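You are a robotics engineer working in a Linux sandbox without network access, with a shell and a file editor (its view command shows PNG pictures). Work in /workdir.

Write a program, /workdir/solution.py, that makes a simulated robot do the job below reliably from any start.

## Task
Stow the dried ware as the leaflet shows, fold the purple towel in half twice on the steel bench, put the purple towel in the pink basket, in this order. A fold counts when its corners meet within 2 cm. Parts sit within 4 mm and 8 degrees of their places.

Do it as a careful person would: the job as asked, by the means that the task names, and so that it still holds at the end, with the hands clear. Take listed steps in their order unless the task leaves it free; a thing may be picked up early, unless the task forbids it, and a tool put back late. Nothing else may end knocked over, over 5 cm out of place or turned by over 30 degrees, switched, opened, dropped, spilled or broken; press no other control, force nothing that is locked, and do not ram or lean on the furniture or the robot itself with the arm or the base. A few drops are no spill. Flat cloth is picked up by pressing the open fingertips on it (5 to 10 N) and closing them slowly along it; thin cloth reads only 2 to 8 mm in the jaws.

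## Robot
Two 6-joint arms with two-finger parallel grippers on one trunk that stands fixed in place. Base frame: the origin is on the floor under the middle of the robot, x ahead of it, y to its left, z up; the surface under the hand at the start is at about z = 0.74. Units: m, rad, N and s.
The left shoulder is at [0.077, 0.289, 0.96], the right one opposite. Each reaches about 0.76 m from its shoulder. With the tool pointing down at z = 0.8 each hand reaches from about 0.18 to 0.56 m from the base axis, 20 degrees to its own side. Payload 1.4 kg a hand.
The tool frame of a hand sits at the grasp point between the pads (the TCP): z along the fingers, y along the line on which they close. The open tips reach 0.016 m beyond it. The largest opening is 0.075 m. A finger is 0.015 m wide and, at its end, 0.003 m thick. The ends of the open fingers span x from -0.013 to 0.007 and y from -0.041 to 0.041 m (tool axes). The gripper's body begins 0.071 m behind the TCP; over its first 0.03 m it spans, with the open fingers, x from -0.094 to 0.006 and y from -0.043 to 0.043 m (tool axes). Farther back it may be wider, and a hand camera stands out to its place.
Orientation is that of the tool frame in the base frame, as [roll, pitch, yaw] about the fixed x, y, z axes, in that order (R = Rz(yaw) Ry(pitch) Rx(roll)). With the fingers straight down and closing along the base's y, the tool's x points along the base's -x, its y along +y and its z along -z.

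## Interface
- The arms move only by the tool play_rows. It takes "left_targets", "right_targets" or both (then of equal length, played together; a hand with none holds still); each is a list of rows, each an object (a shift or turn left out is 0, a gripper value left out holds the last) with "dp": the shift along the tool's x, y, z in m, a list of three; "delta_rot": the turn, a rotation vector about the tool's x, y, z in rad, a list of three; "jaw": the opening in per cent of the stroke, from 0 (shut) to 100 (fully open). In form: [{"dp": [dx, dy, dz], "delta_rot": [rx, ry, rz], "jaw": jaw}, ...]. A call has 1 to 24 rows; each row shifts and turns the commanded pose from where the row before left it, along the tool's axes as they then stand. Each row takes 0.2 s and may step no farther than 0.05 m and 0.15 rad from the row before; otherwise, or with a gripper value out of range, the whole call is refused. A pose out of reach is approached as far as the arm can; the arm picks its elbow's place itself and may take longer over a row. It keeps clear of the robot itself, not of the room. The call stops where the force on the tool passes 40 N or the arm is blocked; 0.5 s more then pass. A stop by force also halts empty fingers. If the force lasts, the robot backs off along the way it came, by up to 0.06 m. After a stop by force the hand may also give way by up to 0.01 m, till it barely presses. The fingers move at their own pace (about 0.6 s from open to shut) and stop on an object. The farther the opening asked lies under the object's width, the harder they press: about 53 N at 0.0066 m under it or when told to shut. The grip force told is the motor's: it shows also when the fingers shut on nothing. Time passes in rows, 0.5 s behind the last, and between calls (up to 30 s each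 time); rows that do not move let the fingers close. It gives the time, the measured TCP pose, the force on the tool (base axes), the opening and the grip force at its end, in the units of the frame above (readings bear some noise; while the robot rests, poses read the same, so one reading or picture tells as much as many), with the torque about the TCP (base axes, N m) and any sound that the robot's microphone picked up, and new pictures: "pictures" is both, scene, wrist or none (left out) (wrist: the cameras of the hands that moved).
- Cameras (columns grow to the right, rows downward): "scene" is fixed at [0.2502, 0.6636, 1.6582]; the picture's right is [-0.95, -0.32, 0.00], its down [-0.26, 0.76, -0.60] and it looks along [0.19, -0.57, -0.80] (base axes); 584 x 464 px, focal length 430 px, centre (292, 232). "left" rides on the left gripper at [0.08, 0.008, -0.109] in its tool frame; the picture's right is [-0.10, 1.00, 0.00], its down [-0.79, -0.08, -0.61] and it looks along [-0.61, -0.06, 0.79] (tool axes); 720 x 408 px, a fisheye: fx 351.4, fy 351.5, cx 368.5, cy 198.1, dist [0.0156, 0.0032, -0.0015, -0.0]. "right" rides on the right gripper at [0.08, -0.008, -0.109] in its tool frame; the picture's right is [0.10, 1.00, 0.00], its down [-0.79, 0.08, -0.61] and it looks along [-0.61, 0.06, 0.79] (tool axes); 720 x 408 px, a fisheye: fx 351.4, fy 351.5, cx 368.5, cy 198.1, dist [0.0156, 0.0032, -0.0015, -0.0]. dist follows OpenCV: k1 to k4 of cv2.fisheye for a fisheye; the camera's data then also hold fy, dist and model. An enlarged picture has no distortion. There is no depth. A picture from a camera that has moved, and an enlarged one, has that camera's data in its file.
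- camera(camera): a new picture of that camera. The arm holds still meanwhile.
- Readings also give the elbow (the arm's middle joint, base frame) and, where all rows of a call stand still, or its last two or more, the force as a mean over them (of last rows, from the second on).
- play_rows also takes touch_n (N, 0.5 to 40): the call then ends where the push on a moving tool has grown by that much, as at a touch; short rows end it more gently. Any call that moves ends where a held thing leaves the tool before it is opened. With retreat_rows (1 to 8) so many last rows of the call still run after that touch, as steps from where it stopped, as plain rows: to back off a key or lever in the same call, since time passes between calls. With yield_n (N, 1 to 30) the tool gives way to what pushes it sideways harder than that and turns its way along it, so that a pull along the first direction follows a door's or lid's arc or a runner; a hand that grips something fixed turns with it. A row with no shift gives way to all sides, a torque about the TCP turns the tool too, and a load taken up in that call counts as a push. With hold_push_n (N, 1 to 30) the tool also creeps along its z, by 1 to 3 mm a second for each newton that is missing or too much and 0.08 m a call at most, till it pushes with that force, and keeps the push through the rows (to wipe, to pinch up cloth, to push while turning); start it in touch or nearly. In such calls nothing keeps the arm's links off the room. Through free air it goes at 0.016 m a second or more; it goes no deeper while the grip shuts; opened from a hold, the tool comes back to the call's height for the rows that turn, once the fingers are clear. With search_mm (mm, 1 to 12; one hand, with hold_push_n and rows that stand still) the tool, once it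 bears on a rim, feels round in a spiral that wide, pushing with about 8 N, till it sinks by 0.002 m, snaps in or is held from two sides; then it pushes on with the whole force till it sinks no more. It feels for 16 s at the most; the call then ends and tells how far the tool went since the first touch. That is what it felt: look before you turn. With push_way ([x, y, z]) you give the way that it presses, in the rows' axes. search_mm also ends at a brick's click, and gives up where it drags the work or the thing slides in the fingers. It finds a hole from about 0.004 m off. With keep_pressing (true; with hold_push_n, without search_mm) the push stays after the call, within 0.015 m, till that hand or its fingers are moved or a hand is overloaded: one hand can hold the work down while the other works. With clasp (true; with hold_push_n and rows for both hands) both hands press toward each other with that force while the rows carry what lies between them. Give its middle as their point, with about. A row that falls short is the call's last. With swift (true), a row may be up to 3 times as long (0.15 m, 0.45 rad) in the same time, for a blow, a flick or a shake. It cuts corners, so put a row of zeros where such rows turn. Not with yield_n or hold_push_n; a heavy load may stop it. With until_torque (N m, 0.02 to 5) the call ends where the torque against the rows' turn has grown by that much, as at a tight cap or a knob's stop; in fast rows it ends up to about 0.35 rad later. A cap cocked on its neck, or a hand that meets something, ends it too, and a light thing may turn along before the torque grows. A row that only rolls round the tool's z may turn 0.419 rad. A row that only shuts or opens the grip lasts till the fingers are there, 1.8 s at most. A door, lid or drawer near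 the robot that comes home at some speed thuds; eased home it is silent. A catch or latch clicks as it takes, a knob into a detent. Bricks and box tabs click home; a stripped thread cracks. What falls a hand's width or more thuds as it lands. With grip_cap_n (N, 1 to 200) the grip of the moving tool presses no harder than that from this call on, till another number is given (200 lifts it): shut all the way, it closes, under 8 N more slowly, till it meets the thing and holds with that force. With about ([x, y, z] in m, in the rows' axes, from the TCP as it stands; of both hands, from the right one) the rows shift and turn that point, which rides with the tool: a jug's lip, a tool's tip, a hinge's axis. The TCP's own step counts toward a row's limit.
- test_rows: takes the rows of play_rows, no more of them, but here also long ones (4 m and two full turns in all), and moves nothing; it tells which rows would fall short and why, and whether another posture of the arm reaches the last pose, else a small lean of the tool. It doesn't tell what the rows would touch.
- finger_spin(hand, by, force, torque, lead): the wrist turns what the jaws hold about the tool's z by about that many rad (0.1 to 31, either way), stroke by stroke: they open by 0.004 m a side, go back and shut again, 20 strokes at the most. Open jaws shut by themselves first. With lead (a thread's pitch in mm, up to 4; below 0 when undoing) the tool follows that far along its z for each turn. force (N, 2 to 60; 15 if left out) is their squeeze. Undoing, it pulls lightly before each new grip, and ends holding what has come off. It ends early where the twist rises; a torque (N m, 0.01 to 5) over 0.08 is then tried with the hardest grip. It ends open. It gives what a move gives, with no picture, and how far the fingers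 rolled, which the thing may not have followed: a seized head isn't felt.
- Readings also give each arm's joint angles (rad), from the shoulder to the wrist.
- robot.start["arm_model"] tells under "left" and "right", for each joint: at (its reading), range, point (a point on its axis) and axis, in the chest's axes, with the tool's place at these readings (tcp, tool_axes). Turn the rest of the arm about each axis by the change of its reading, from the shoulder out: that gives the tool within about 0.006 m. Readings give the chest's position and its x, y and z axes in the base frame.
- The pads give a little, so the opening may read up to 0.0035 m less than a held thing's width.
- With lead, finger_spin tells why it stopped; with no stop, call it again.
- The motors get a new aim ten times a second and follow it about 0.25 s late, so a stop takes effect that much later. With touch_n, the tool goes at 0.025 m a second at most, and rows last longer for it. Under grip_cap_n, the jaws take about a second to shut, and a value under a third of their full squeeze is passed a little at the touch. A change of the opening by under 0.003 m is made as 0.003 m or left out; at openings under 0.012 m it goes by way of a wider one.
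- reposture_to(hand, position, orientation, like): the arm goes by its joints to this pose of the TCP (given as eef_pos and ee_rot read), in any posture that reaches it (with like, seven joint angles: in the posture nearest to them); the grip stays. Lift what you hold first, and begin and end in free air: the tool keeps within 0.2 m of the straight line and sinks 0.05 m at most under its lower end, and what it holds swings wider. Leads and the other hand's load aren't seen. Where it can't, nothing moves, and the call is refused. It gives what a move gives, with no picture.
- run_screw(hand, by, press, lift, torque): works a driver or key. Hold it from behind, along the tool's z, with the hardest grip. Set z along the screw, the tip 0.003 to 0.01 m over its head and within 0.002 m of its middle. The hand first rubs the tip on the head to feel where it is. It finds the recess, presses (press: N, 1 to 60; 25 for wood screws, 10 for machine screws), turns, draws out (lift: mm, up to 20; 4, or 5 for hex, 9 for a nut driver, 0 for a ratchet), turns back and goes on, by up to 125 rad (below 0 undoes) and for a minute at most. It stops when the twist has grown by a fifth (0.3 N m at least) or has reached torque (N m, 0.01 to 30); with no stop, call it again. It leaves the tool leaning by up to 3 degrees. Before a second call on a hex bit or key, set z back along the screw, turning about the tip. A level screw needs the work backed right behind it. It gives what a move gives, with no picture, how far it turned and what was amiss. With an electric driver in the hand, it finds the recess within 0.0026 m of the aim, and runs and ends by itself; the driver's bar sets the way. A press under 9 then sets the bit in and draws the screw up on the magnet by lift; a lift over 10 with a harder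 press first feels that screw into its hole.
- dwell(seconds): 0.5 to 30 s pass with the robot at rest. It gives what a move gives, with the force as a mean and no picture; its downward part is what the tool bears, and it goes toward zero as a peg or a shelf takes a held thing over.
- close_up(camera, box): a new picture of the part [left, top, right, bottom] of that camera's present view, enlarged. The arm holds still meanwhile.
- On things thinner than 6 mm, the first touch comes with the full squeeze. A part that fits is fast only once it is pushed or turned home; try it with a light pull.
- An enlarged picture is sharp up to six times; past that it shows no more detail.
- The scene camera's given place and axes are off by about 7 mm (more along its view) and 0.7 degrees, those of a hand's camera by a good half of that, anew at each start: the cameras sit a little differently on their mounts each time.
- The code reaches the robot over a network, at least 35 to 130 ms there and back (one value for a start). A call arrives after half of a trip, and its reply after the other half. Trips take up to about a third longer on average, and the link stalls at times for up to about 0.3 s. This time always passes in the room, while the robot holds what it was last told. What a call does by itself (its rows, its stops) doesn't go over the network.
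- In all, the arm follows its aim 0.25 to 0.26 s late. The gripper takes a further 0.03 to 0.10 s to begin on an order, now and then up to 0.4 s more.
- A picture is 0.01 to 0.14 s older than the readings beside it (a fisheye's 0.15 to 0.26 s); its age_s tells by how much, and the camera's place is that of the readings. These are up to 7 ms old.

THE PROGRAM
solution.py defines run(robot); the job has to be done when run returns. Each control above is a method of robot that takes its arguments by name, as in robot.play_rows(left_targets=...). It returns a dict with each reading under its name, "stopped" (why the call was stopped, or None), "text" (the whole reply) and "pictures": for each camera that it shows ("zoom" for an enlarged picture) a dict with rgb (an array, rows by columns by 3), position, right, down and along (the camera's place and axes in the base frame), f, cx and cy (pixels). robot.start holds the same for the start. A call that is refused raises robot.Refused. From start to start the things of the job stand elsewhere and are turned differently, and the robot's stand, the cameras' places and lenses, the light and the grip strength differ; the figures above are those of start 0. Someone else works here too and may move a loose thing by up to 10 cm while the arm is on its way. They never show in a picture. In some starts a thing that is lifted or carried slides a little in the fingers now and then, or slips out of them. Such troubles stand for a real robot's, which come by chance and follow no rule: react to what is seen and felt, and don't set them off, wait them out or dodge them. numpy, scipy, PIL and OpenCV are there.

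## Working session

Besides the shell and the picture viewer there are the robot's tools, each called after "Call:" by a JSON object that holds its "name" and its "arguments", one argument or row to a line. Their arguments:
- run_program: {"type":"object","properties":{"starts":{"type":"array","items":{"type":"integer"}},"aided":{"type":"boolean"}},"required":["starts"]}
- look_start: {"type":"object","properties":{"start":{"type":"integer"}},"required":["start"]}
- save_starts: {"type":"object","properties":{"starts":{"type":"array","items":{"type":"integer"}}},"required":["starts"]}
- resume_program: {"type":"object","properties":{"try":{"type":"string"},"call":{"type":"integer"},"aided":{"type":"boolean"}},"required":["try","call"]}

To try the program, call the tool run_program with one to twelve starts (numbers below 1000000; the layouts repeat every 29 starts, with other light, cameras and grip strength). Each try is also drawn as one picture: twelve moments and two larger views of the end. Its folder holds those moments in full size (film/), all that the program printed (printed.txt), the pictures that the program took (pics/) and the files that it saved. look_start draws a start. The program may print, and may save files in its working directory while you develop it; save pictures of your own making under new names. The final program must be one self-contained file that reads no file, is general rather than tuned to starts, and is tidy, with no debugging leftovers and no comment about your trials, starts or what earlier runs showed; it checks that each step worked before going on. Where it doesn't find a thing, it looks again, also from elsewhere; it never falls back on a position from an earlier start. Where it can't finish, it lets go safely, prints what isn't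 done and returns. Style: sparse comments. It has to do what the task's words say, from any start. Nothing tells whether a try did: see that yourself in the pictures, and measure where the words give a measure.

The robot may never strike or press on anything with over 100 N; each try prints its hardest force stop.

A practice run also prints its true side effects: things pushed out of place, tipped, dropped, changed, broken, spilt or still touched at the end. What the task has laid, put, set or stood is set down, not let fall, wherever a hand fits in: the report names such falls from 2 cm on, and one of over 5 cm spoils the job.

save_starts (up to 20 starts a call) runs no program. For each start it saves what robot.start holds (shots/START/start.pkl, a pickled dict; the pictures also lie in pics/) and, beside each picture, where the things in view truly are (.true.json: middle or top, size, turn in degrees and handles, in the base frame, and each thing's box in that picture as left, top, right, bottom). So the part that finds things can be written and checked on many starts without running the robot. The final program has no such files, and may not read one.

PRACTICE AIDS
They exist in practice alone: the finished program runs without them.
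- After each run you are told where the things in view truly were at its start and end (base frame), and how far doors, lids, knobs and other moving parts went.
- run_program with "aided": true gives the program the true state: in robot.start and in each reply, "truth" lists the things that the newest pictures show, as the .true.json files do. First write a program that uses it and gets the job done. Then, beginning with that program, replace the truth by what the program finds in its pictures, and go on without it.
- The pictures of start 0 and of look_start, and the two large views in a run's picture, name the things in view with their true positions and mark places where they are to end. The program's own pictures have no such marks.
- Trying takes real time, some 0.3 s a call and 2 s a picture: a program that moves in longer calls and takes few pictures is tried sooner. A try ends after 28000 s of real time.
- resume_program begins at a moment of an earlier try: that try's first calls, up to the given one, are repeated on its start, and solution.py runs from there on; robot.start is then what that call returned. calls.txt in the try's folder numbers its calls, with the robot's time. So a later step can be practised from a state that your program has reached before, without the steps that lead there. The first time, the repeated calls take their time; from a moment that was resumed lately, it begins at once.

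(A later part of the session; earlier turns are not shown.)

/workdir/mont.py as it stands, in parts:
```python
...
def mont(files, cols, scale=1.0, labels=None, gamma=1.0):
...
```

View /workdir/v/a.png

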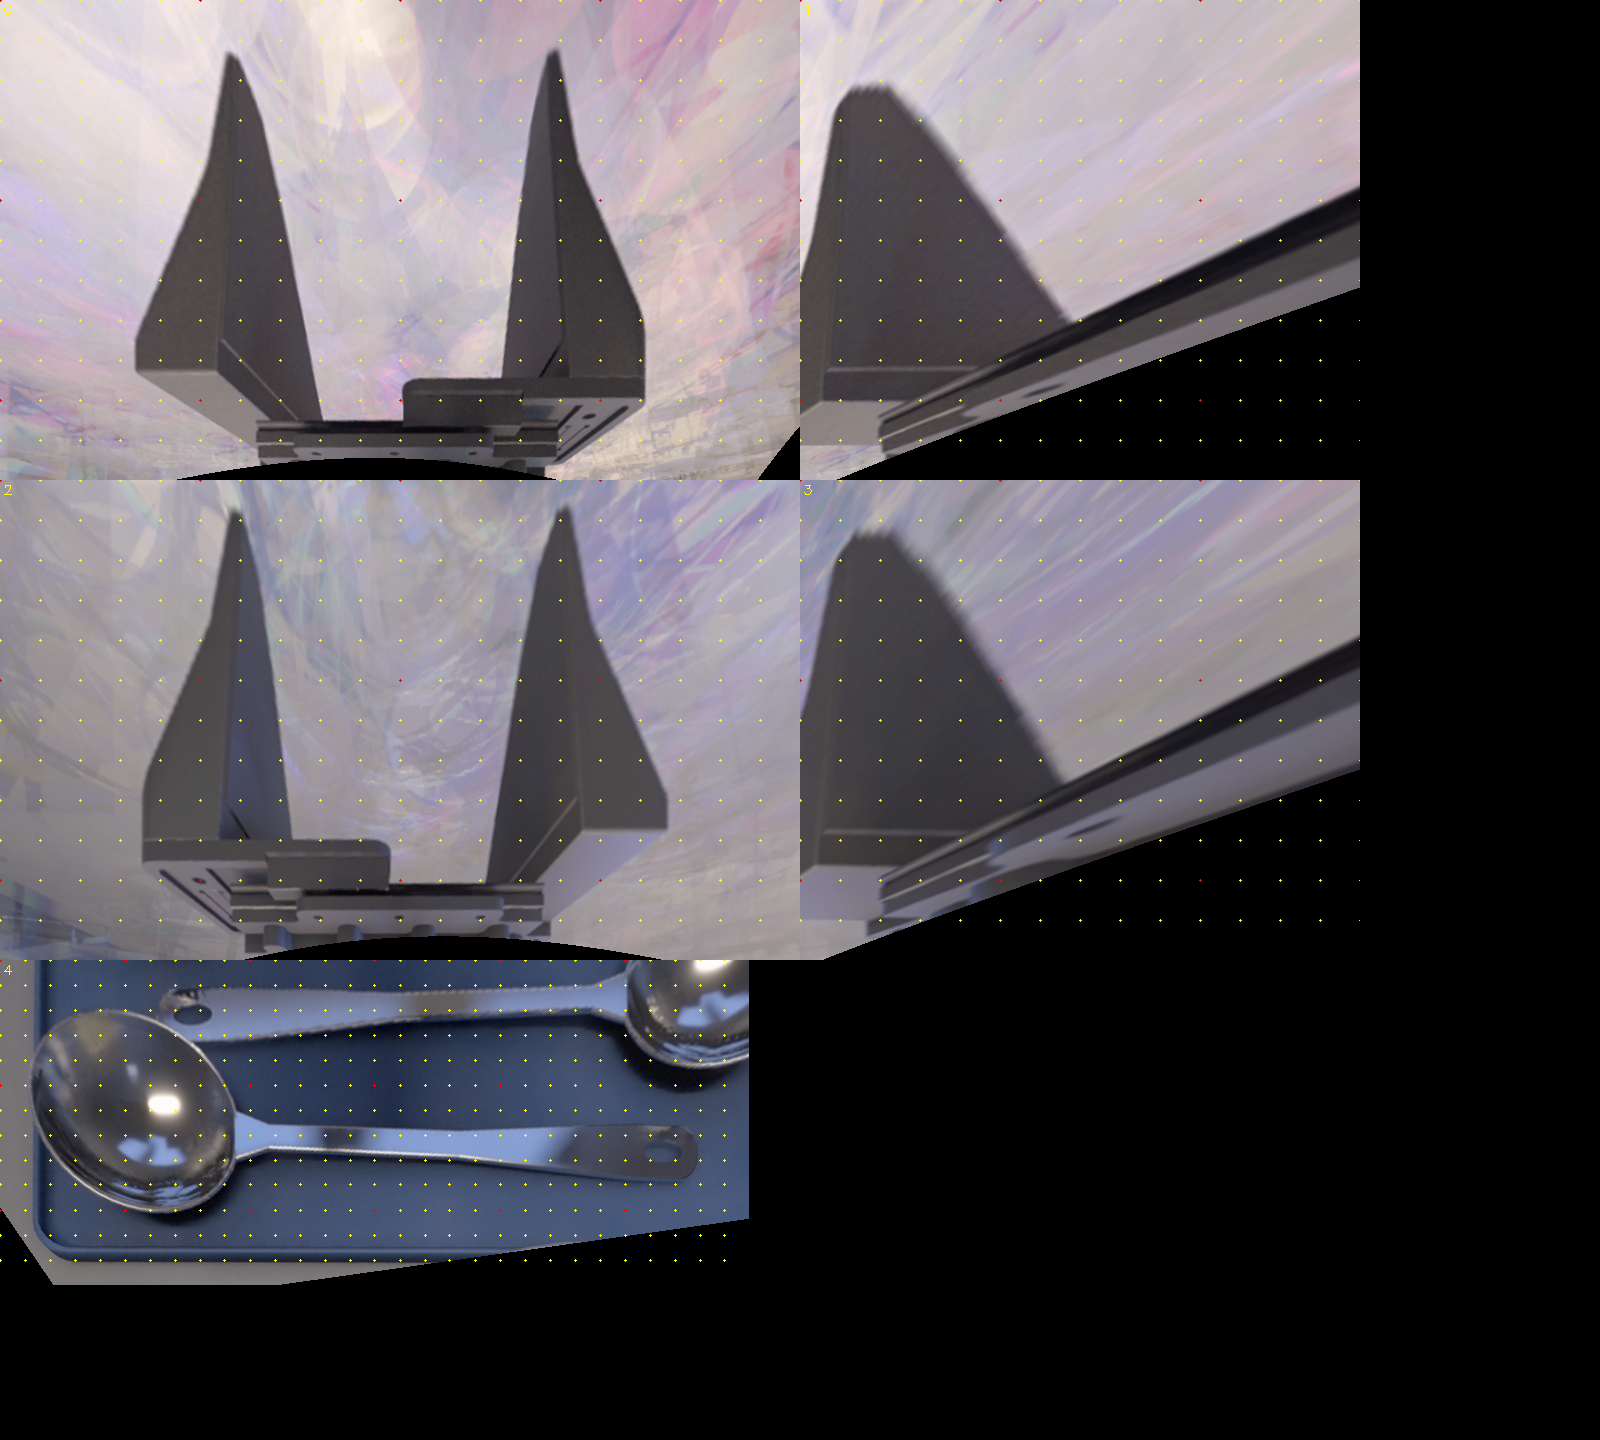

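```bash
cd /workdir; ls; cat mk.sh; wc -l src/*.py; cat src/a_core.py
```

```text
__pycache__
cal1.py
cal2.py
cal3.py
cal4.py
cals.pkl
e.py
kin.py
mk.sh
mont.py
off.py
pics
runs
shots
solution.py
src
start0
v
#!/bin/bash
# dev build: core + dev helpers + e.py
cat src/[a-h]_*.py src/dev.py ${1:-e.py} > solution.py; python3 -m py_compile solution.py
  169 src/a_core.py
  164 src/b_arm.py
   42 src/dev.py
   55 src/x0.py
  430 total
"""Stows the ware on its stand, folds the towel twice and puts it in the basket."""
import cv2
import numpy as np
from scipy import ndimage
from scipy.optimize import least_squares
from scipy.spatial.transform import Rotation

BENCH = 0.74
TIP = 0.016
UP = np.array([0.0, 0.0, 1.0])


class GiveUp(Exception):
    """A step cannot be finished."""


def vec(*a):
    return np.array(a, float)


def at(p, z):
    return vec(p[0], p[1], z)


def unit(v):
    v = np.asarray(v, float)
    return v / (np.linalg.norm(v, axis=-1, keepdims=True) + 1e-12)


def dist(a, b):
    return float(np.hypot(a[0] - b[0], a[1] - b[1]))


def heading(deg):
    return vec(np.cos(np.radians(deg)), np.sin(np.radians(deg)), 0)


def bearing(v):
    return float(np.degrees(np.arctan2(v[1], v[0])))


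def wrap(deg):
    return (deg + 180) % 360 - 180


def turn(v):
    return cv2.Rodrigues(np.asarray(v, float).reshape(3, 1))[0]


def turn_of(R):
    return Rotation.from_matrix(R).as_rotvec()


def about(axis, deg):
    return turn(unit(axis) * np.radians(deg))


def tool(az=0.0, tilt=0.0, roll=0.0):
    """Tool axes: fingers leaning by tilt from straight down toward az, then rolled."""
    return about(UP, az) @ about((0, 1, 0), -tilt) @ about(UP, roll) @ np.diag([-1.0, 1.0, -1.0])


class Chain:
    """An arm's geometry; angles are the six real joints."""

    AXIS_AT = np.array([[0.06, 0, 0], [0.08, 0, 0], [0.08, 0, 0.264],
                        [0.325, 0, 0.324], [0.399, 0, 0.324], [0.434, 0, 0.324]])
    TCP_AT = vec(0.5653, 0, 0.28)
    TCP_AXES = np.array([[0, 0, 1.0], [0, 1, 0], [-1, 0, 0]])
    ZERO = vec(0, 0, np.pi / 2, 0, np.pi / 2, 0)
    MASSES = ((1.3, vec(0.08, 0, 0.13)), (0.9, vec(0.2, 0, 0.315)), (0.45, vec(0.38, 0, 0.35)),
              (0.4, vec(0.42, 0, 0.325)), (0.7, vec(0.49, 0, 0.31)))

    def __init__(self, side, start):
        self.sign = s = 1 if side == "left" else -1
        self.origin = np.round(start["chest position"], 3) + vec(0, 0.3 * s, 0)
        self.axes = np.array([[0, 0, -s], [0, 1, 0], [0, 1, 0], [0, 1, 0], [0, 0, s], [-s, 0, 0]], float)
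        self.range = np.delete(np.array(start["arm_model"][side]["range"]), 2, axis=0)

    def frames(self, q):
        R, t, out = np.eye(3), self.origin, []
        for point, axis, angle in zip(self.AXIS_AT, self.axes, q - self.ZERO):
            r = turn(axis * angle)
            t, R = t + R @ (point - r @ point), R @ r
            out.append((t, R))
        return out

    def pose(self, q):
        t, R = self.frames(q)[-1]
        return t + R @ self.TCP_AT, R @ self.TCP_AXES

    def load(self, q):
        """Torque of the arm's own weight at each joint."""
        frames, torque = self.frames(q), np.zeros(6)
        mass, moment = 0.0, np.zeros(3)
        for i in range(5, 0, -1):
            (t, R), (m, centre) = frames[i], self.MASSES[i - 1]
            mass, moment = mass + m, moment + m * (t + R @ centre)
            lever, axis = moment - mass * (t + R @ self.AXIS_AT[i]), R @ self.axes[i]
            torque[i] = 9.81 * (axis[1] * lever[0] - axis[0] * lever[1])
        return torque

    def solve(self, p, R):
        """Joint angles for a pose and how far (rad) they stay from the limits; below 0: out of reach."""
        w = p - 0.1663 * R[:, 2] - 0.044 * R[:, 0] - self.origin - self.AXIS_AT[0]
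        az = np.arctan2(w[1], w[0])
        out, side = vec(np.cos(az), np.sin(az), 0), vec(-np.sin(az), np.cos(az), 0)
        z = R[:, 2]
        yaw, pitch = np.arcsin(np.clip(z @ side, -1, 1)), np.arctan2(-z[2], z @ out)
        r, h = w @ out - 0.074 * np.cos(pitch) - 0.02, w[2] + 0.074 * np.sin(pitch)
        a, b, d = 0.264, 0.2522, np.hypot(r, h)
        shoulder = np.pi / 2 - np.arctan2(h, r) - np.arccos(np.clip((a * a + d * d - b * b) / (2 * a * d), -1, 1))
        elbow = np.pi + 0.2402 - np.arccos(np.clip((a * a + b * b - d * d) / (2 * a * b), -1, 1))
        x0 = -(out * np.sin(pitch) + UP * np.cos(pitch))
        roll = np.arctan2(R[:, 0] @ np.cross(z, x0), R[:, 0] @ x0)
        q = vec(-self.sign * az, shoulder, elbow, pitch - shoulder - elbow + np.pi / 2,
                np.pi / 2 + self.sign * yaw, -self.sign * roll)
        spare = min((q - self.range[:, 0]).min(), (self.range[:, 1] - q).min(), 12 * (a + b - d))
        return q, spare


class Camera:
    """A picture with the place and axes (right, down, along) it was taken from."""

    def __init__(self, data, p=None, R=None):
        self.data, self.rgb = data, data["rgb"]
        self.p = np.array(data["position"], float) if p is None else p
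        if R is None:
            u, _, v = np.linalg.svd(np.c_[data["right"], data["down"], data["along"]])
            R = u @ v
        self.R = R
        self.f = vec(data["f"], data.get("fy", data["f"]))
        self.centre = vec(data["cx"], data["cy"])
        self.dist = data.get("dist")
        self.size = vec(*self.rgb.shape[1::-1])

    def _bend(self, t):
        k, t2 = self.dist, t * t
        return t * (1 + t2 * (k[0] + t2 * (k[1] + t2 * (k[2] + t2 * k[3]))))

    def project(self, points):
        d = (np.asarray(points, float) - self.p) @ self.R
        if self.dist is None:
            return self.centre + self.f * d[..., :2] / np.maximum(d[..., 2:], 1e-4)
        r = np.hypot(d[..., :1], d[..., 1:2]) + 1e-12
        return self.centre + self.f * d[..., :2] / r * self._bend(np.arctan2(r, d[..., 2:]))

    def rays(self, pixels):
        m = (np.asarray(pixels, float) - self.centre) / self.f
        if self.dist is None:
            return unit(np.concatenate([m, np.ones_like(m[..., :1])], -1)) @ self.R.T
        t = r = np.hypot(m[..., :1], m[..., 1:]) + 1e-12
        for _ in range(6):
            t = t + r - self._bend(t)
        return np.concatenate([m / r * np.sin(t), np.cos(t)], -1) @ self.R.T

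    def on_level(self, pixels, z):
        d = self.rays(pixels)
        return self.p + d * ((z - self.p[2]) / np.minimum(d[..., 2:], -1e-3))

    def sees(self, pixels, margin=3):
        return np.all((pixels > margin) & (pixels < self.size - margin), axis=-1)


def sample(image, pixels):
    flat = np.asarray(pixels, np.float32).reshape(-1, 2)
    grid = np.r_[flat, np.zeros((-len(flat) % 512 or 512, 2), np.float32)].reshape(-1, 512, 2) - 0.5
    out = cv2.remap(image, grid[..., 0], grid[..., 1], cv2.INTER_LINEAR, borderMode=cv2.BORDER_REPLICATE)
    return out.reshape((-1,) + image.shape[2:])[:len(flat)].reshape(np.shape(pixels)[:-1] + image.shape[2:])
```

```bash
cd /workdir; cat src/b_arm.py; cat src/dev.py; cat off.py; cat mont.py
```

```text
class Arm:
    """One arm. All poses given to it and read from it are true ones, by its calibration."""

    # Joint offsets, shift of the foot, shift and turn of the camera on its mount, sag per N m.
    PRIOR = np.r_[np.zeros(15), np.radians([0.09, 0.2, 0.9])]
    SPREAD = np.r_[[0.02, 0.025, 0.025, 0.05, 0.05, 0.05], [0.015] * 3, [0.003] * 3, [0.006] * 3,
                   np.radians([0.05, 0.12, 0.4])]

    def __init__(self, robot, side):
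        self.robot, self.side = robot, side
        self.chain = Chain(side, robot.start)
        self.sign = self.chain.sign
        self.foot = self.chain.origin + Chain.AXIS_AT[0]
        self.cal = self.PRIOR.copy()
        self.reply = robot.start
        self.aim = self.read_pose()
        cam = Camera(robot.start["pictures"][side])
        self.mount = self.aim[1].T @ (cam.p - self.aim[0]), self.aim[1].T @ cam.R

    def read_pose(self):
        return (np.array(self.reply[self.side + "_eef_pos"], float),
                Rotation.from_euler("xyz", self.reply[self.side + "_ee_rot"]).as_matrix())

    @property
    def q(self):
        return np.delete(np.array(self.reply[self.side + "_joint angles"], float), 2)

    @property
    def gap(self):
        return self.reply[self.side + "_finger_gap"]

    @property
    def force(self):
        return np.array(self.reply[self.side + "_force"], float)

    @property
    def pose(self):
        return self.true_pose(self.q)

    @property
    def p(self):
        return self.pose[0]

    @property
    def R(self):
        return self.pose[1]

    def _bent(self, load, cal):
        return cal[:6] + np.r_[0, cal[15:18], 0, 0] * load

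    def true_pose(self, q, cal=None, load=None):
        cal = self.cal if cal is None else cal
        p, R = self.chain.pose(q + self._bent(self.chain.load(q) if load is None else load, cal))
        return p + cal[6:9], R

    def camera_in_hand(self, cal=None):
        cal = self.cal if cal is None else cal
        return self.mount[0] + cal[9:12], turn(cal[12:15]) @ self.mount[1]

    def camera_pose(self, q, cal=None, load=None):
        (p, R), (mp, mR) = self.true_pose(q, cal, load), self.camera_in_hand(cal)
        return p + R @ mp, R @ mR

    def joints_for(self, p, R):
        q, _ = self.chain.solve(p - self.cal[6:9], R)
        return q - self._bent(self.chain.load(q), self.cal)

    def spare(self, p, R):
        q, stretch = self.joints_for(p, R), self.chain.solve(p - self.cal[6:9], R)[1]
        return min((q - self.chain.range[:, 0]).min(), (self.chain.range[:, 1] - q).min(), stretch + 0.03)

    def goal(self):
        """The true pose that the present command stands for."""
        return self.true_pose(self.chain.solve(*self.aim)[0])

    def azimuth(self, p):
        return bearing(np.asarray(p, float)[:2] - self.foot[:2])

    def leaned(self, p, R, spare=0.03):
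        """The pose, leaned outward no more than its reach needs."""
        axis = np.cross(heading(self.azimuth(p)), UP)
        for lean in range(0, 50, 2):
            if self.spare(p, about(axis, lean) @ R) > spare:
                return p, about(axis, lean) @ R
        raise GiveUp(f"the {self.side} hand cannot reach {np.round(p, 3)}")

    def row_to(self, aim, jaw=None):
        (p0, R0), (p1, R1) = self.aim, aim
        self.aim = aim
        row = {"dp": (R0.T @ (p1 - p0)).tolist(), "delta_rot": turn_of(R0.T @ R1).tolist()}
        if jaw is not None:
            row["jaw"] = float(np.clip(jaw / 0.075 * 100, 0, 100))
        return row


def steps_between(a, b, step, angle):
    return max(1, int(np.ceil(max(np.linalg.norm(b[0] - a[0]) / step,
                                  np.linalg.norm(turn_of(a[1].T @ b[1])) / angle) - 1e-6)))


def blend(a, b, t):
    return a[0] + (b[0] - a[0]) * t, a[1] @ turn(turn_of(a[1].T @ b[1]) * t)


class Robot:
    """Both arms; plays paths of true poses."""

    def __init__(self, robot):
        self.robot = robot
        self.left, self.right = self.arms = Arm(robot, "left"), Arm(robot, "right")
        self.reply = robot.start

    def take(self, reply):
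        self.reply = self.left.reply = self.right.reply = reply
        return reply

    def play(self, rows, **options):
        """rows: {arm: list}. Returns why it stopped, or None."""
        count = len(next(iter(rows.values())))
        size = int(np.ceil(count / np.ceil(count / 24)))
        for i in range(0, count, size):
            reply = self.take(self.robot.play_rows(
                **{arm.side + "_targets": r[i:i + size] for arm, r in rows.items()}, **options))
            if reply["stopped"]:
                for arm in rows:
                    arm.aim = arm.read_pose()
                return reply["stopped"]
        for arm in rows:
            if "hold_push_n" in options or np.linalg.norm(arm.read_pose()[0] - arm.aim[0]) > 0.02:
                arm.aim = arm.read_pose()
        return None

    def move(self, paths, step=0.035, angle=0.12, jaw=None, rest=0, **options):
        """paths: {arm: [(p, R), ...]}, of equal length; R None keeps the axes."""
        now = {arm: arm.goal() for arm in paths}
        poses = {arm: [] for arm in paths}
        for legs in zip(*paths.values()):
            to = {arm: (np.asarray(p, float), now[arm][1] if R is None else R) for arm, (p, R) in zip(paths, legs)}
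            n = max(steps_between(now[arm], to[arm], step, angle) for arm in paths)
            for arm in paths:
                poses[arm] += [arm.leaned(*blend(now[arm], to[arm], (i + 1) / n)) for i in range(n)]
            now = to
        rows = {arm: [] for arm in paths}
        for stage in zip(*poses.values()):
            aims = {arm: arm.chain.pose(arm.joints_for(*pose)) for arm, pose in zip(paths, stage)}
            n = max(steps_between(arm.aim, aim, 0.049, 0.147) for arm, aim in aims.items())
            for arm, aim in aims.items():
                rows[arm] += [arm.row_to(blend(arm.aim, aim, 1 / (n - i)), jaw) for i in range(n)]
        for arm in paths:
            rows[arm] += [{}] * rest
        return self.play(rows, **options)

    def go(self, arm, p, R=None, **options):
        return self.move({arm: [(p, R)]}, **options)

    def grip(self, arms, gap, rows=1, **options):
        """Brings the jaws to a gap, in so many even rows."""
        return self.play({arm: [{"jaw": float(np.clip(g / 0.075 * 100, 0, 100))}
                                for g in np.linspace(arm.gap, gap, rows + 1)[1:]] for arm in arms}, **options)

    def dwell(self, seconds=0.5):
        return self.take(self.robot.dwell(seconds=seconds))

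import pickle, os, time
np.set_printoptions(precision=4,suppress=True,linewidth=200)
LOGF=open('log.txt','w')
def log(*a):
    print(*a,file=LOGF,flush=True)
def state(b,tag=''):
    for a in b.arms:
        p,R=a.pose; g=a.goal()
        log('%6.1f'%b.reply['time_s'],tag,a.side[0],p,'err',np.round((p-g[0])*1000,1),np.round(np.degrees(turn_of(R@g[1].T)),1),'F',a.force,'gap',a.gap,b.reply[a.side+'_grip_force'],b.reply['stopped'] or '')
def things(rep,name): return [t for t in rep.get('truth',[]) if name in t['name']]
def szoom(robot,P,w):
    c=Camera(robot.start['pictures']['scene']) if 'scene' in robot.start['pictures'] else SC[0]
    u,v=c.project(P); w=w*c.f[0]/np.linalg.norm(P-c.p); h=w*464/584
    u=np.clip(u,w/2,584-w/2); v=np.clip(v,h/2,464-h/2)
    return robot.close_up(camera='scene',box=[int(u-w/2),int(v-h/2),int(u+w/2),int(v+h/2)])
def setup(robot,start):
    b=Robot(robot); C=pickle.load(open('/workdir/cals.pkl','rb'))
    for a in b.arms: a.cal=C[(start,a.side)]
    SC.append(Camera(pickle.load(open(f'/workdir/shots/{start}/start.pkl','rb'))['pictures']['scene']))
    return b
SC=[]
def tw(rep):
    t=things(rep,'towel')
    if t: log('   towel',t[0]['own_corners'],t[0]['lies_open'],t[0]['top_z'],{k:v for k,v in t[0].items() if k not in('name','own_corners','lies_open','top_z','corners','centre')})
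    return t[0] if t else None
SHOTS=[]
def snap(b,a,tag='',P=None,w=None):
    "fisheye picture, or zoom about P with width w (fisheye px); saved with joints"
    if P is None: r=b.robot.camera(camera=a.side); d=r['pictures'][a.side]
    else:
        c=Camera(b.robot.start['pictures'][a.side] if a.side in b.robot.start['pictures'] else FISH[a.side],*a.camera_pose(a.q)); u,v=c.project(P); h=min(w,400)
        u=np.clip(u,w/2,720-w/2); v=np.clip(v,h/2,408-h/2)
        r=b.robot.close_up(camera=a.side,box=[int(u-w/2),int(v-h/2),int(u+w/2),int(v+h/2)]); d=r['pictures']['zoom']
    SHOTS.append(dict(tag=tag,side=a.side,q=a.q,data=d,truth=r.get('truth'),reply={k:v for k,v in b.reply.items() if k not in('pictures','truth')},cal=a.cal.copy()))
    return Camera(d,*a.camera_pose(a.q))
def save(): pickle.dump(SHOTS,open('shots.pkl','wb'))
def looking(a,eye,target,roll=0):
    "tool pose that puts the camera at eye, looking at target (slightly above the fingers)"
    z=unit(np.array(target)-eye); az=bearing(z) if np.hypot(z[0],z[1])>0.2 else a.azimuth(eye)
    R=tool(az,np.degrees(np.arctan2(z@heading(az),-z[2]))); R=about(z,-roll)@R@about((0,1,0),20)
    return np.array(eye)-R@a.mount[0],R
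import glob
for f in sorted(glob.glob('/workdir/src/[a-h]_*.py')): exec(compile(open(f).read(),f,'exec'))
import pickle,sys,json,os,time
from mont import mont
np.set_printoptions(precision=4,suppress=True,linewidth=200)
class Fake:
    def __init__(s,n): s.start=pickle.load(open(f'/workdir/shots/{n}/start.pkl','rb'))
def load(run,start):
    S=pickle.load(open(f'/workdir/runs/{run}/shots.pkl','rb')); b=Robot(Fake(start))
    for s in S:
        a=getattr(b,s['side']); a.cal=s['cal']; s['cam']=Camera(s['data'],*a.camera_pose(s['q']))
    return S
def rect(cam,o,e1,e2,w,h,res,grid=0.02,gamma=0.7):
    "image of the plane o+e1*s+e2*t; s right, t down"
    s,t=np.meshgrid((np.arange(int(w/res))+.5)*res,(np.arange(int(h/res))+.5)*res)
    P=vec(*o)+s[...,None]*vec(*e1)+t[...,None]*vec(*e2); u=cam.project(P)
    im=sample(cam.rgb,u)[...,::-1]*cam.sees(u)[...,None]; im=np.ascontiguousarray((255*(im/255.)**gamma).astype(np.uint8))
    if grid:
        for a in np.arange(0,w,grid):
            for c in np.arange(0,h,grid): cv2.circle(im,(int(a/res),int(c/res)),1,(0,255,255) if abs(a/grid%5)>.01 or abs(c/grid%5)>.01 else (0,0,255),-1)
    return im
def draw(cam,P,col=(0,255,0),im=None,r=1,gamma=0.7):
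    if im is None: im=np.ascontiguousarray((255*(cam.rgb[...,::-1]/255.)**gamma).astype(np.uint8))
    U=np.atleast_2d(P); U=cam.project(U) if U.shape[-1]==3 else U
    for u in U.reshape(-1,2):
        if np.all(np.abs(u)<5000): cv2.circle(im,(int((u[0]-.5)*16),int((u[1]-.5)*16)),int(r*16),col,-1,cv2.LINE_AA,4)
    return im
import sys, cv2, numpy as np
def mont(files, cols, scale=1.0, labels=None, gamma=1.0):
    ims=[]
    for i,f in enumerate(files):
        im=cv2.imread(f) if isinstance(f,str) else f.copy()
        if gamma!=1: im=(255*(im/255.)**gamma).astype(np.uint8)
        if scale!=1: im=cv2.resize(im,None,fx=scale,fy=scale,interpolation=cv2.INTER_AREA if scale<1 else cv2.INTER_CUBIC)
        lab=labels[i] if labels else (f[-30:] if isinstance(f,str) else str(i))
        cv2.putText(im,lab,(3,14),0,0.45,(0,255,255),1)
        ims.append(im)
    h=max(i.shape[0] for i in ims); w=max(i.shape[1] for i in ims)
    rows=(len(ims)+cols-1)//cols
    out=np.zeros((rows*h,cols*w,3),np.uint8)
    for k,i in enumerate(ims): out[k//cols*h:k//cols*h+i.shape[0],k%cols*w:k%cols*w+i.shape[1]]=i
    return out
if __name__=='__main__':
    cv2.imwrite(sys.argv[1],mont(sys.argv[4:],int(sys.argv[2]),float(sys.argv[3])))
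```

View /workdir/start0/pics/000_scene.png

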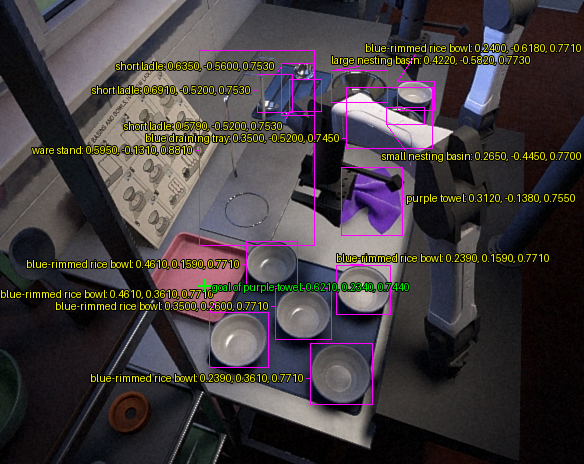

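```bash
cd /workdir; cat e.py; cat cal3.py; cat cal4.py; ls runs runs/005_start1 runs/008_start1 runs/008_start1/pics; ls v
```

```text
def run(robot):
  try:
    b=setup(robot,1); L,R=b.arms
    def see(a,eye,tg,w=None,roll=0,tag=''):
        try:
            p,Rm=looking(a,vec(*eye),vec(*tg),roll); b.go(a,p,Rm,rest=3)
        except GiveUp as e:
            log(e); return
        state(b,tag); q=a.q; b.dwell(0.5); log('creep',np.degrees(a.q-q))
        snap(b,a,tag)
        if w: snap(b,a,tag,vec(*tg),w)
    b.go(R,(0.3,-0.45,0.98),tool())
    b.go(L,(0.45,0.15,0.98),tool(0,30))
    see(L,(0.52,0.04,0.90),(0.85,-0.085,0.79),100,tag='leaflet')
    see(L,(0.46,0.06,1.0),(0.62,0.04,0.745),250,tag='ring')
    see(L,(0.50,0.10,1.06),(0.70,-0.17,1.0),200,tag='pegs')
    b.go(L,(0.35,0.2,0.98),tool(0,10))
    b.go(R,(0.4,-0.3,0.98),tool(0,20))
    see(R,(0.45,-0.2,0.95),(0.70,-0.18,1.0),300,tag='pegs')
    see(R,(0.42,-0.15,1.02),(0.68,-0.12,0.745),None,tag='plate')
    see(R,(0.5,-0.4,1.02),(0.70,-0.2,1.0),200,tag='pegs')
    see(R,(0.5,-0.47,1.0),(0.63,-0.47,0.755),380,tag='ladle')
    see(R,(0.47,-0.42,0.90),(0.63,-0.47,0.755),400,tag='ladle')
    b.go(R,(0.4,-0.2,0.98),tool(0,10))
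    b.go(R,(0.36,-0.25,0.85),tool(-17,25,-60),rest=3); b.dwell(); snap(b,R,'basin'); snap(b,R,'basin',vec(.35,-.42,.77),400)
    b.go(R,(0.35,-0.3,0.98),tool(0,10))
    b.grip([R],0.0); b.dwell(); snap(b,R,'shut',R.p,150)
    b.grip([R],0.03); b.dwell(); snap(b,R,'half',R.p,200)
    szoom(robot,R.p+UP*0.07,0.3)
    szoom(robot,vec(.4,-.47,.77),0.4)
  finally: save()
from cal2 import *
# per-picture free poses + shared geometry: refine the rims' radius/height
for run in ['005_start4','005_start1','005_start2']:
    F=pickle.load(open(f'runs/{run}/cal.pkl.fit','rb'))
    out,st=pickle.load(open(f'runs/{run}/cal.pkl','rb'))
    T=list({(t['name'],tuple(t.get('centre',t.get('top')))):t for h,r in out for t in r['truth']}.values())
    for h in('left','right'):
        mp,mR=mount(h); D=[]; qp=None
        for hh,c,x,n,fr,d in F:
            if hh!=h: continue
            R=camR(c)@mR.T; p=c['position']-R@mp; q=np.delete(ik(h,p,R)[0],2)
            if n>=70 and qp is not None:
                P=d[0]; kind=np.select([abs(P[:,2]-.7965)<1e-5,abs(P[:,2]-.8)<1e-5,abs(P[:,2]-.794)<1e-5],[0,1,2],3)
                C=np.array([t['centre'] for t in T if 'bowl' in t['name'] or 'basin' in t['name']]); 
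                r0=np.array([.0572,.092,.078,0])[kind]
                k=np.abs(np.linalg.norm(P[:,None,:2]-C[None,:,:2],axis=2)-r0[:,None]).argmin(1); N=(P-C[k])*[1,1,0]; N/=np.linalg.norm(N,axis=1)[:,None]
                ox,oy=[t for t in T if 'stand' in t['name']][0]['centre'][:2]
                tc=np.c_[np.full(len(P),ox-.245),np.where(P[:,1]>oy,oy+.391,oy-.389)]; e=(P[:,:2]-tc); Nt=np.c_[np.sign(e)*(np.abs(np.abs(e)-[.17,.16])<1e-4),0*kind]
                N=np.where(kind[:,None]==3,Nt,N)
                D.append((c,q,grav(h,q),np.sign(q-qp),d,x,p,R,kind,N))
            qp=q
        def cam(k,x):
            c,q,g,sg,d,_,p0,R0=D[k][:8]
            p,R=chain(h,q+x[:6]+x[12:18]*g+x[18:24]*sg+x[30:36]*np.tanh(g/0.2))[:2]; pn_,Rn=chain(h,q)[:2]; p=p+p0-pn_
            Rb=rv(x[27:30]); B=np.array([.06,.3 if h=='left' else -.3,.96]); p=Rb@(p-B)+B+x[24:27]; R=Rb@R
            Rc=R@rv(x[9:12])@mR; e=dict(c); e.update(position=p+R@(mp+x[6:9]),right=Rc[:,0],down=Rc[:,1],along=Rc[:,2]); return e
        L=lambda *a:[i for s in a for i in range(*s)]
        for name,idx in [('bt',L((0,12),(24,27),(36,44))),('bt br',L((0,12),(24,30),(36,44))),('bt comp',L((0,18),(24,27),(36,44))),('bt comp lash',L((0,27),(36,44))),('all',L((0,44)))]:
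            sig=np.r_[[.05]*6,[.004]*3,[.007]*3,[.02]*6,[.01]*6,[.02]*3,[.02]*3,[.01]*6,[.003]*4,[.0003,.002,.002,.002]]
            def full(y): x=np.zeros(44); x[idx]=y; return x
            def res(y):
                x=full(y); return np.concatenate([((proj(cam(k,x),d[4][0]+d[9]*x[36+d[8]][:,None]+x[40+d[8]][:,None]*[0,0,1])-d[4][1])*d[4][2]).sum(1) for k,d in enumerate(D)]+[1*y/sig[idx]])
            f=least_squares(res,np.zeros(len(idx)),x_scale=sig[idx],max_nfev=8)
            f=least_squares(res,f.x,x_scale=sig[idx],max_nfev=12,loss='cauchy'); x=full(f.x); dg=lambda v:np.round(np.degrees(v),2)
            print(run[4:],h,name,'mad %.2f'%np.median(np.abs(f.fun)),'off',dg(x[:6]),'m',np.round(x[6:9]*1e3,1),dg(x[9:12]),*(['c',dg(x[13:18])] if 12 in idx else []),*(['b',np.round(x[24:27]*1e3,1)]),*([dg(x[27:30])] if 27 in idx else []),*(['l',dg(x[18:24])] if 18 in idx else []),*(['gl',dg(x[31:36])] if 30 in idx else []))
        print('   geo',np.round(x[36:]*1e3,1))
exec(open('/workdir/src/a_core.py').read()); exec(open('/workdir/src/b_arm.py').read())
import pickle,sys
np.set_printoptions(precision=4,suppress=True,linewidth=200)
class Fake: pass
res={}
for run in ['005_start4','005_start1','005_start2']:
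    F=pickle.load(open(f'runs/{run}/cal.pkl.fit','rb'))
    out,st=pickle.load(open(f'runs/{run}/cal.pkl','rb')); r=Fake(); r.start=st
    T=list({(t['name'],tuple(t.get('centre',t.get('top')))):t for h,r_ in out for t in r_['truth']}.values())
    for h in('left','right'):
        a=Arm(r,h); D=[]
        for (hh,c,x,n,fr,d),(_,rep) in zip(F,out):
            if hh!=h or n<70: continue
            cam=Camera(rep['pictures'][h]); R=cam.R@a.mount[1].T; q=a.chain.solve(cam.p-R@a.mount[0],R)[0]
            P=d[0].copy(); kind=np.select([abs(P[:,2]-.7965)<1e-5,abs(P[:,2]-.8)<1e-5,abs(P[:,2]-.794)<1e-5],[0,1,2],3)
            C=np.array([t['centre'] for t in T if 'bowl' in t['name']]); k=np.linalg.norm(P[:,None,:2]-C[None,:,:2],axis=2).argmin(1)
            P+=(kind==0)[:,None]*unit((P-C[k])*[1,1,0])*.001; P[:,2]-=np.array([0,.0015,.0015,.001])[kind]
            D.append((cam,q,a.chain.load(q),P,d[1],d[2]))
        sp=a.SPREAD.copy(); sp[11]=0.0007
        def f(x):
            o=[]
            for cam,q,l,P,u,n in D:
                cam.p,cam.R=a.camera_pose(q,x,l); o.append(((cam.project(P)-u)*n).sum(1)*.3)
            return np.concatenate(o+[(x-a.PRIOR)/sp])
        s=least_squares(f,a.PRIOR,x_scale=sp); x=s.x; res[(int(run[9:]),h)]=x
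        print(run,h,np.median(np.abs(s.fun))/.3,np.degrees(x[:6]).round(2),(x[6:12]*1e3).round(1),np.degrees(x[12:]).round(2))
pickle.dump(res,open('cals.pkl','wb'))
runs:
003_start4
004_start4
005_start1
005_start2
005_start4
006_start1
007_start1
008_start1

runs/005_start1:
cal.pkl
cal.pkl.fit
calls.txt
film
film.png
pics
printed.txt
solution.py

runs/008_start1:
calls.txt
film
film.png
log.txt
pics
printed.txt
shots.pkl
solution.py

runs/008_start1/pics:
000_left.json
000_left.png
000_right.json
000_right.png
000_scene.json
000_scene.png
006_left.json
006_left.png
007_zoom.json
007_zoom.png
011_left.json
011_left.png
012_zoom.json
012_zoom.png
015_left.json
015_left.png
016_zoom.json
016_zoom.png
023_right.json
023_right.png
024_zoom.json
024_zoom.png
027_right.json
027_right.png
031_right.json
031_right.png
032_zoom.json
032_zoom.png
036_right.json
036_right.png
037_zoom.json
037_zoom.png
040_right.json
040_right.png
041_zoom.json
041_zoom.png
046_right.json
046_right.png
047_zoom.json
047_zoom.png
052_zoom.json
052_zoom.png
055_zoom.json
055_zoom.png
056_zoom.json
056_zoom.png
057_zoom.json
057_zoom.png
a.png
b.png
```

```bash
cd /workdir; cd runs/005_start1/pics; ls | head -100 | tr '\n' ' '; cd /workdir; python3 - <<'E'
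from mont import *
import glob
f=sorted(glob.glob('runs/005_start1/pics/*_left.png'))[::3][:6]+sorted(glob.glob('runs/005_start1/pics/*_right.png'))[::3][:6]
cv2.imwrite('v/a.png',mont(f,3,0.75,gamma=0.7))
f=sorted(glob.glob('runs/008_start1/pics/0*_[lr]*.png'))[2:14]
cv2.imwrite('v/b.png',mont(f,3,0.75,gamma=0.7))
E
```

```text
000_left.json 000_left.png 000_right.json 000_right.png 000_scene.json 000_scene.png 004_left.json 004_left.png 007_left.json 007_left.png 009_left.json 009_left.png 011_left.json 011_left.png 014_left.json 014_left.png 016_left.json 016_left.png 018_left.json 018_left.png 021_left.json 021_left.png 023_left.json 023_left.png 025_left.json 025_left.png 028_left.json 028_left.png 030_left.json 030_left.png 033_left.json 033_left.png 035_left.json 035_left.png 037_left.json 037_left.png 040_left.json 040_left.png 042_left.json 042_left.png 045_left.json 045_left.png 047_left.json 047_left.png 050_left.json 050_left.png 052_left.json 052_left.png 055_left.json 055_left.png 057_left.json 057_left.png 059_left.json 059_left.png 063_right.json 063_right.png 066_right.json 066_right.png 068_right.json 068_right.png 071_right.json 071_right.png 073_right.json 073_right.png 076_right.json 076_right.png 078_right.json 078_right.png 081_right.json 081_right.png 084_right.json 084_right.png 086_right.json 086_right.png 089_right.json 089_right.png 091_right.json 091_right.png 094_right.json 094_right.png 098_right.json 098_right.png 100_right.json 100_right.png 102_right.json 102_right.png 104_right.json 104_right.png 107_right.json 107_right.png 109_right.json 109_right.png 111_right.json 111_right.png 113_right.json 113_right.png 116_right.json 116_right.png 118_right.json 118_right.png 
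```

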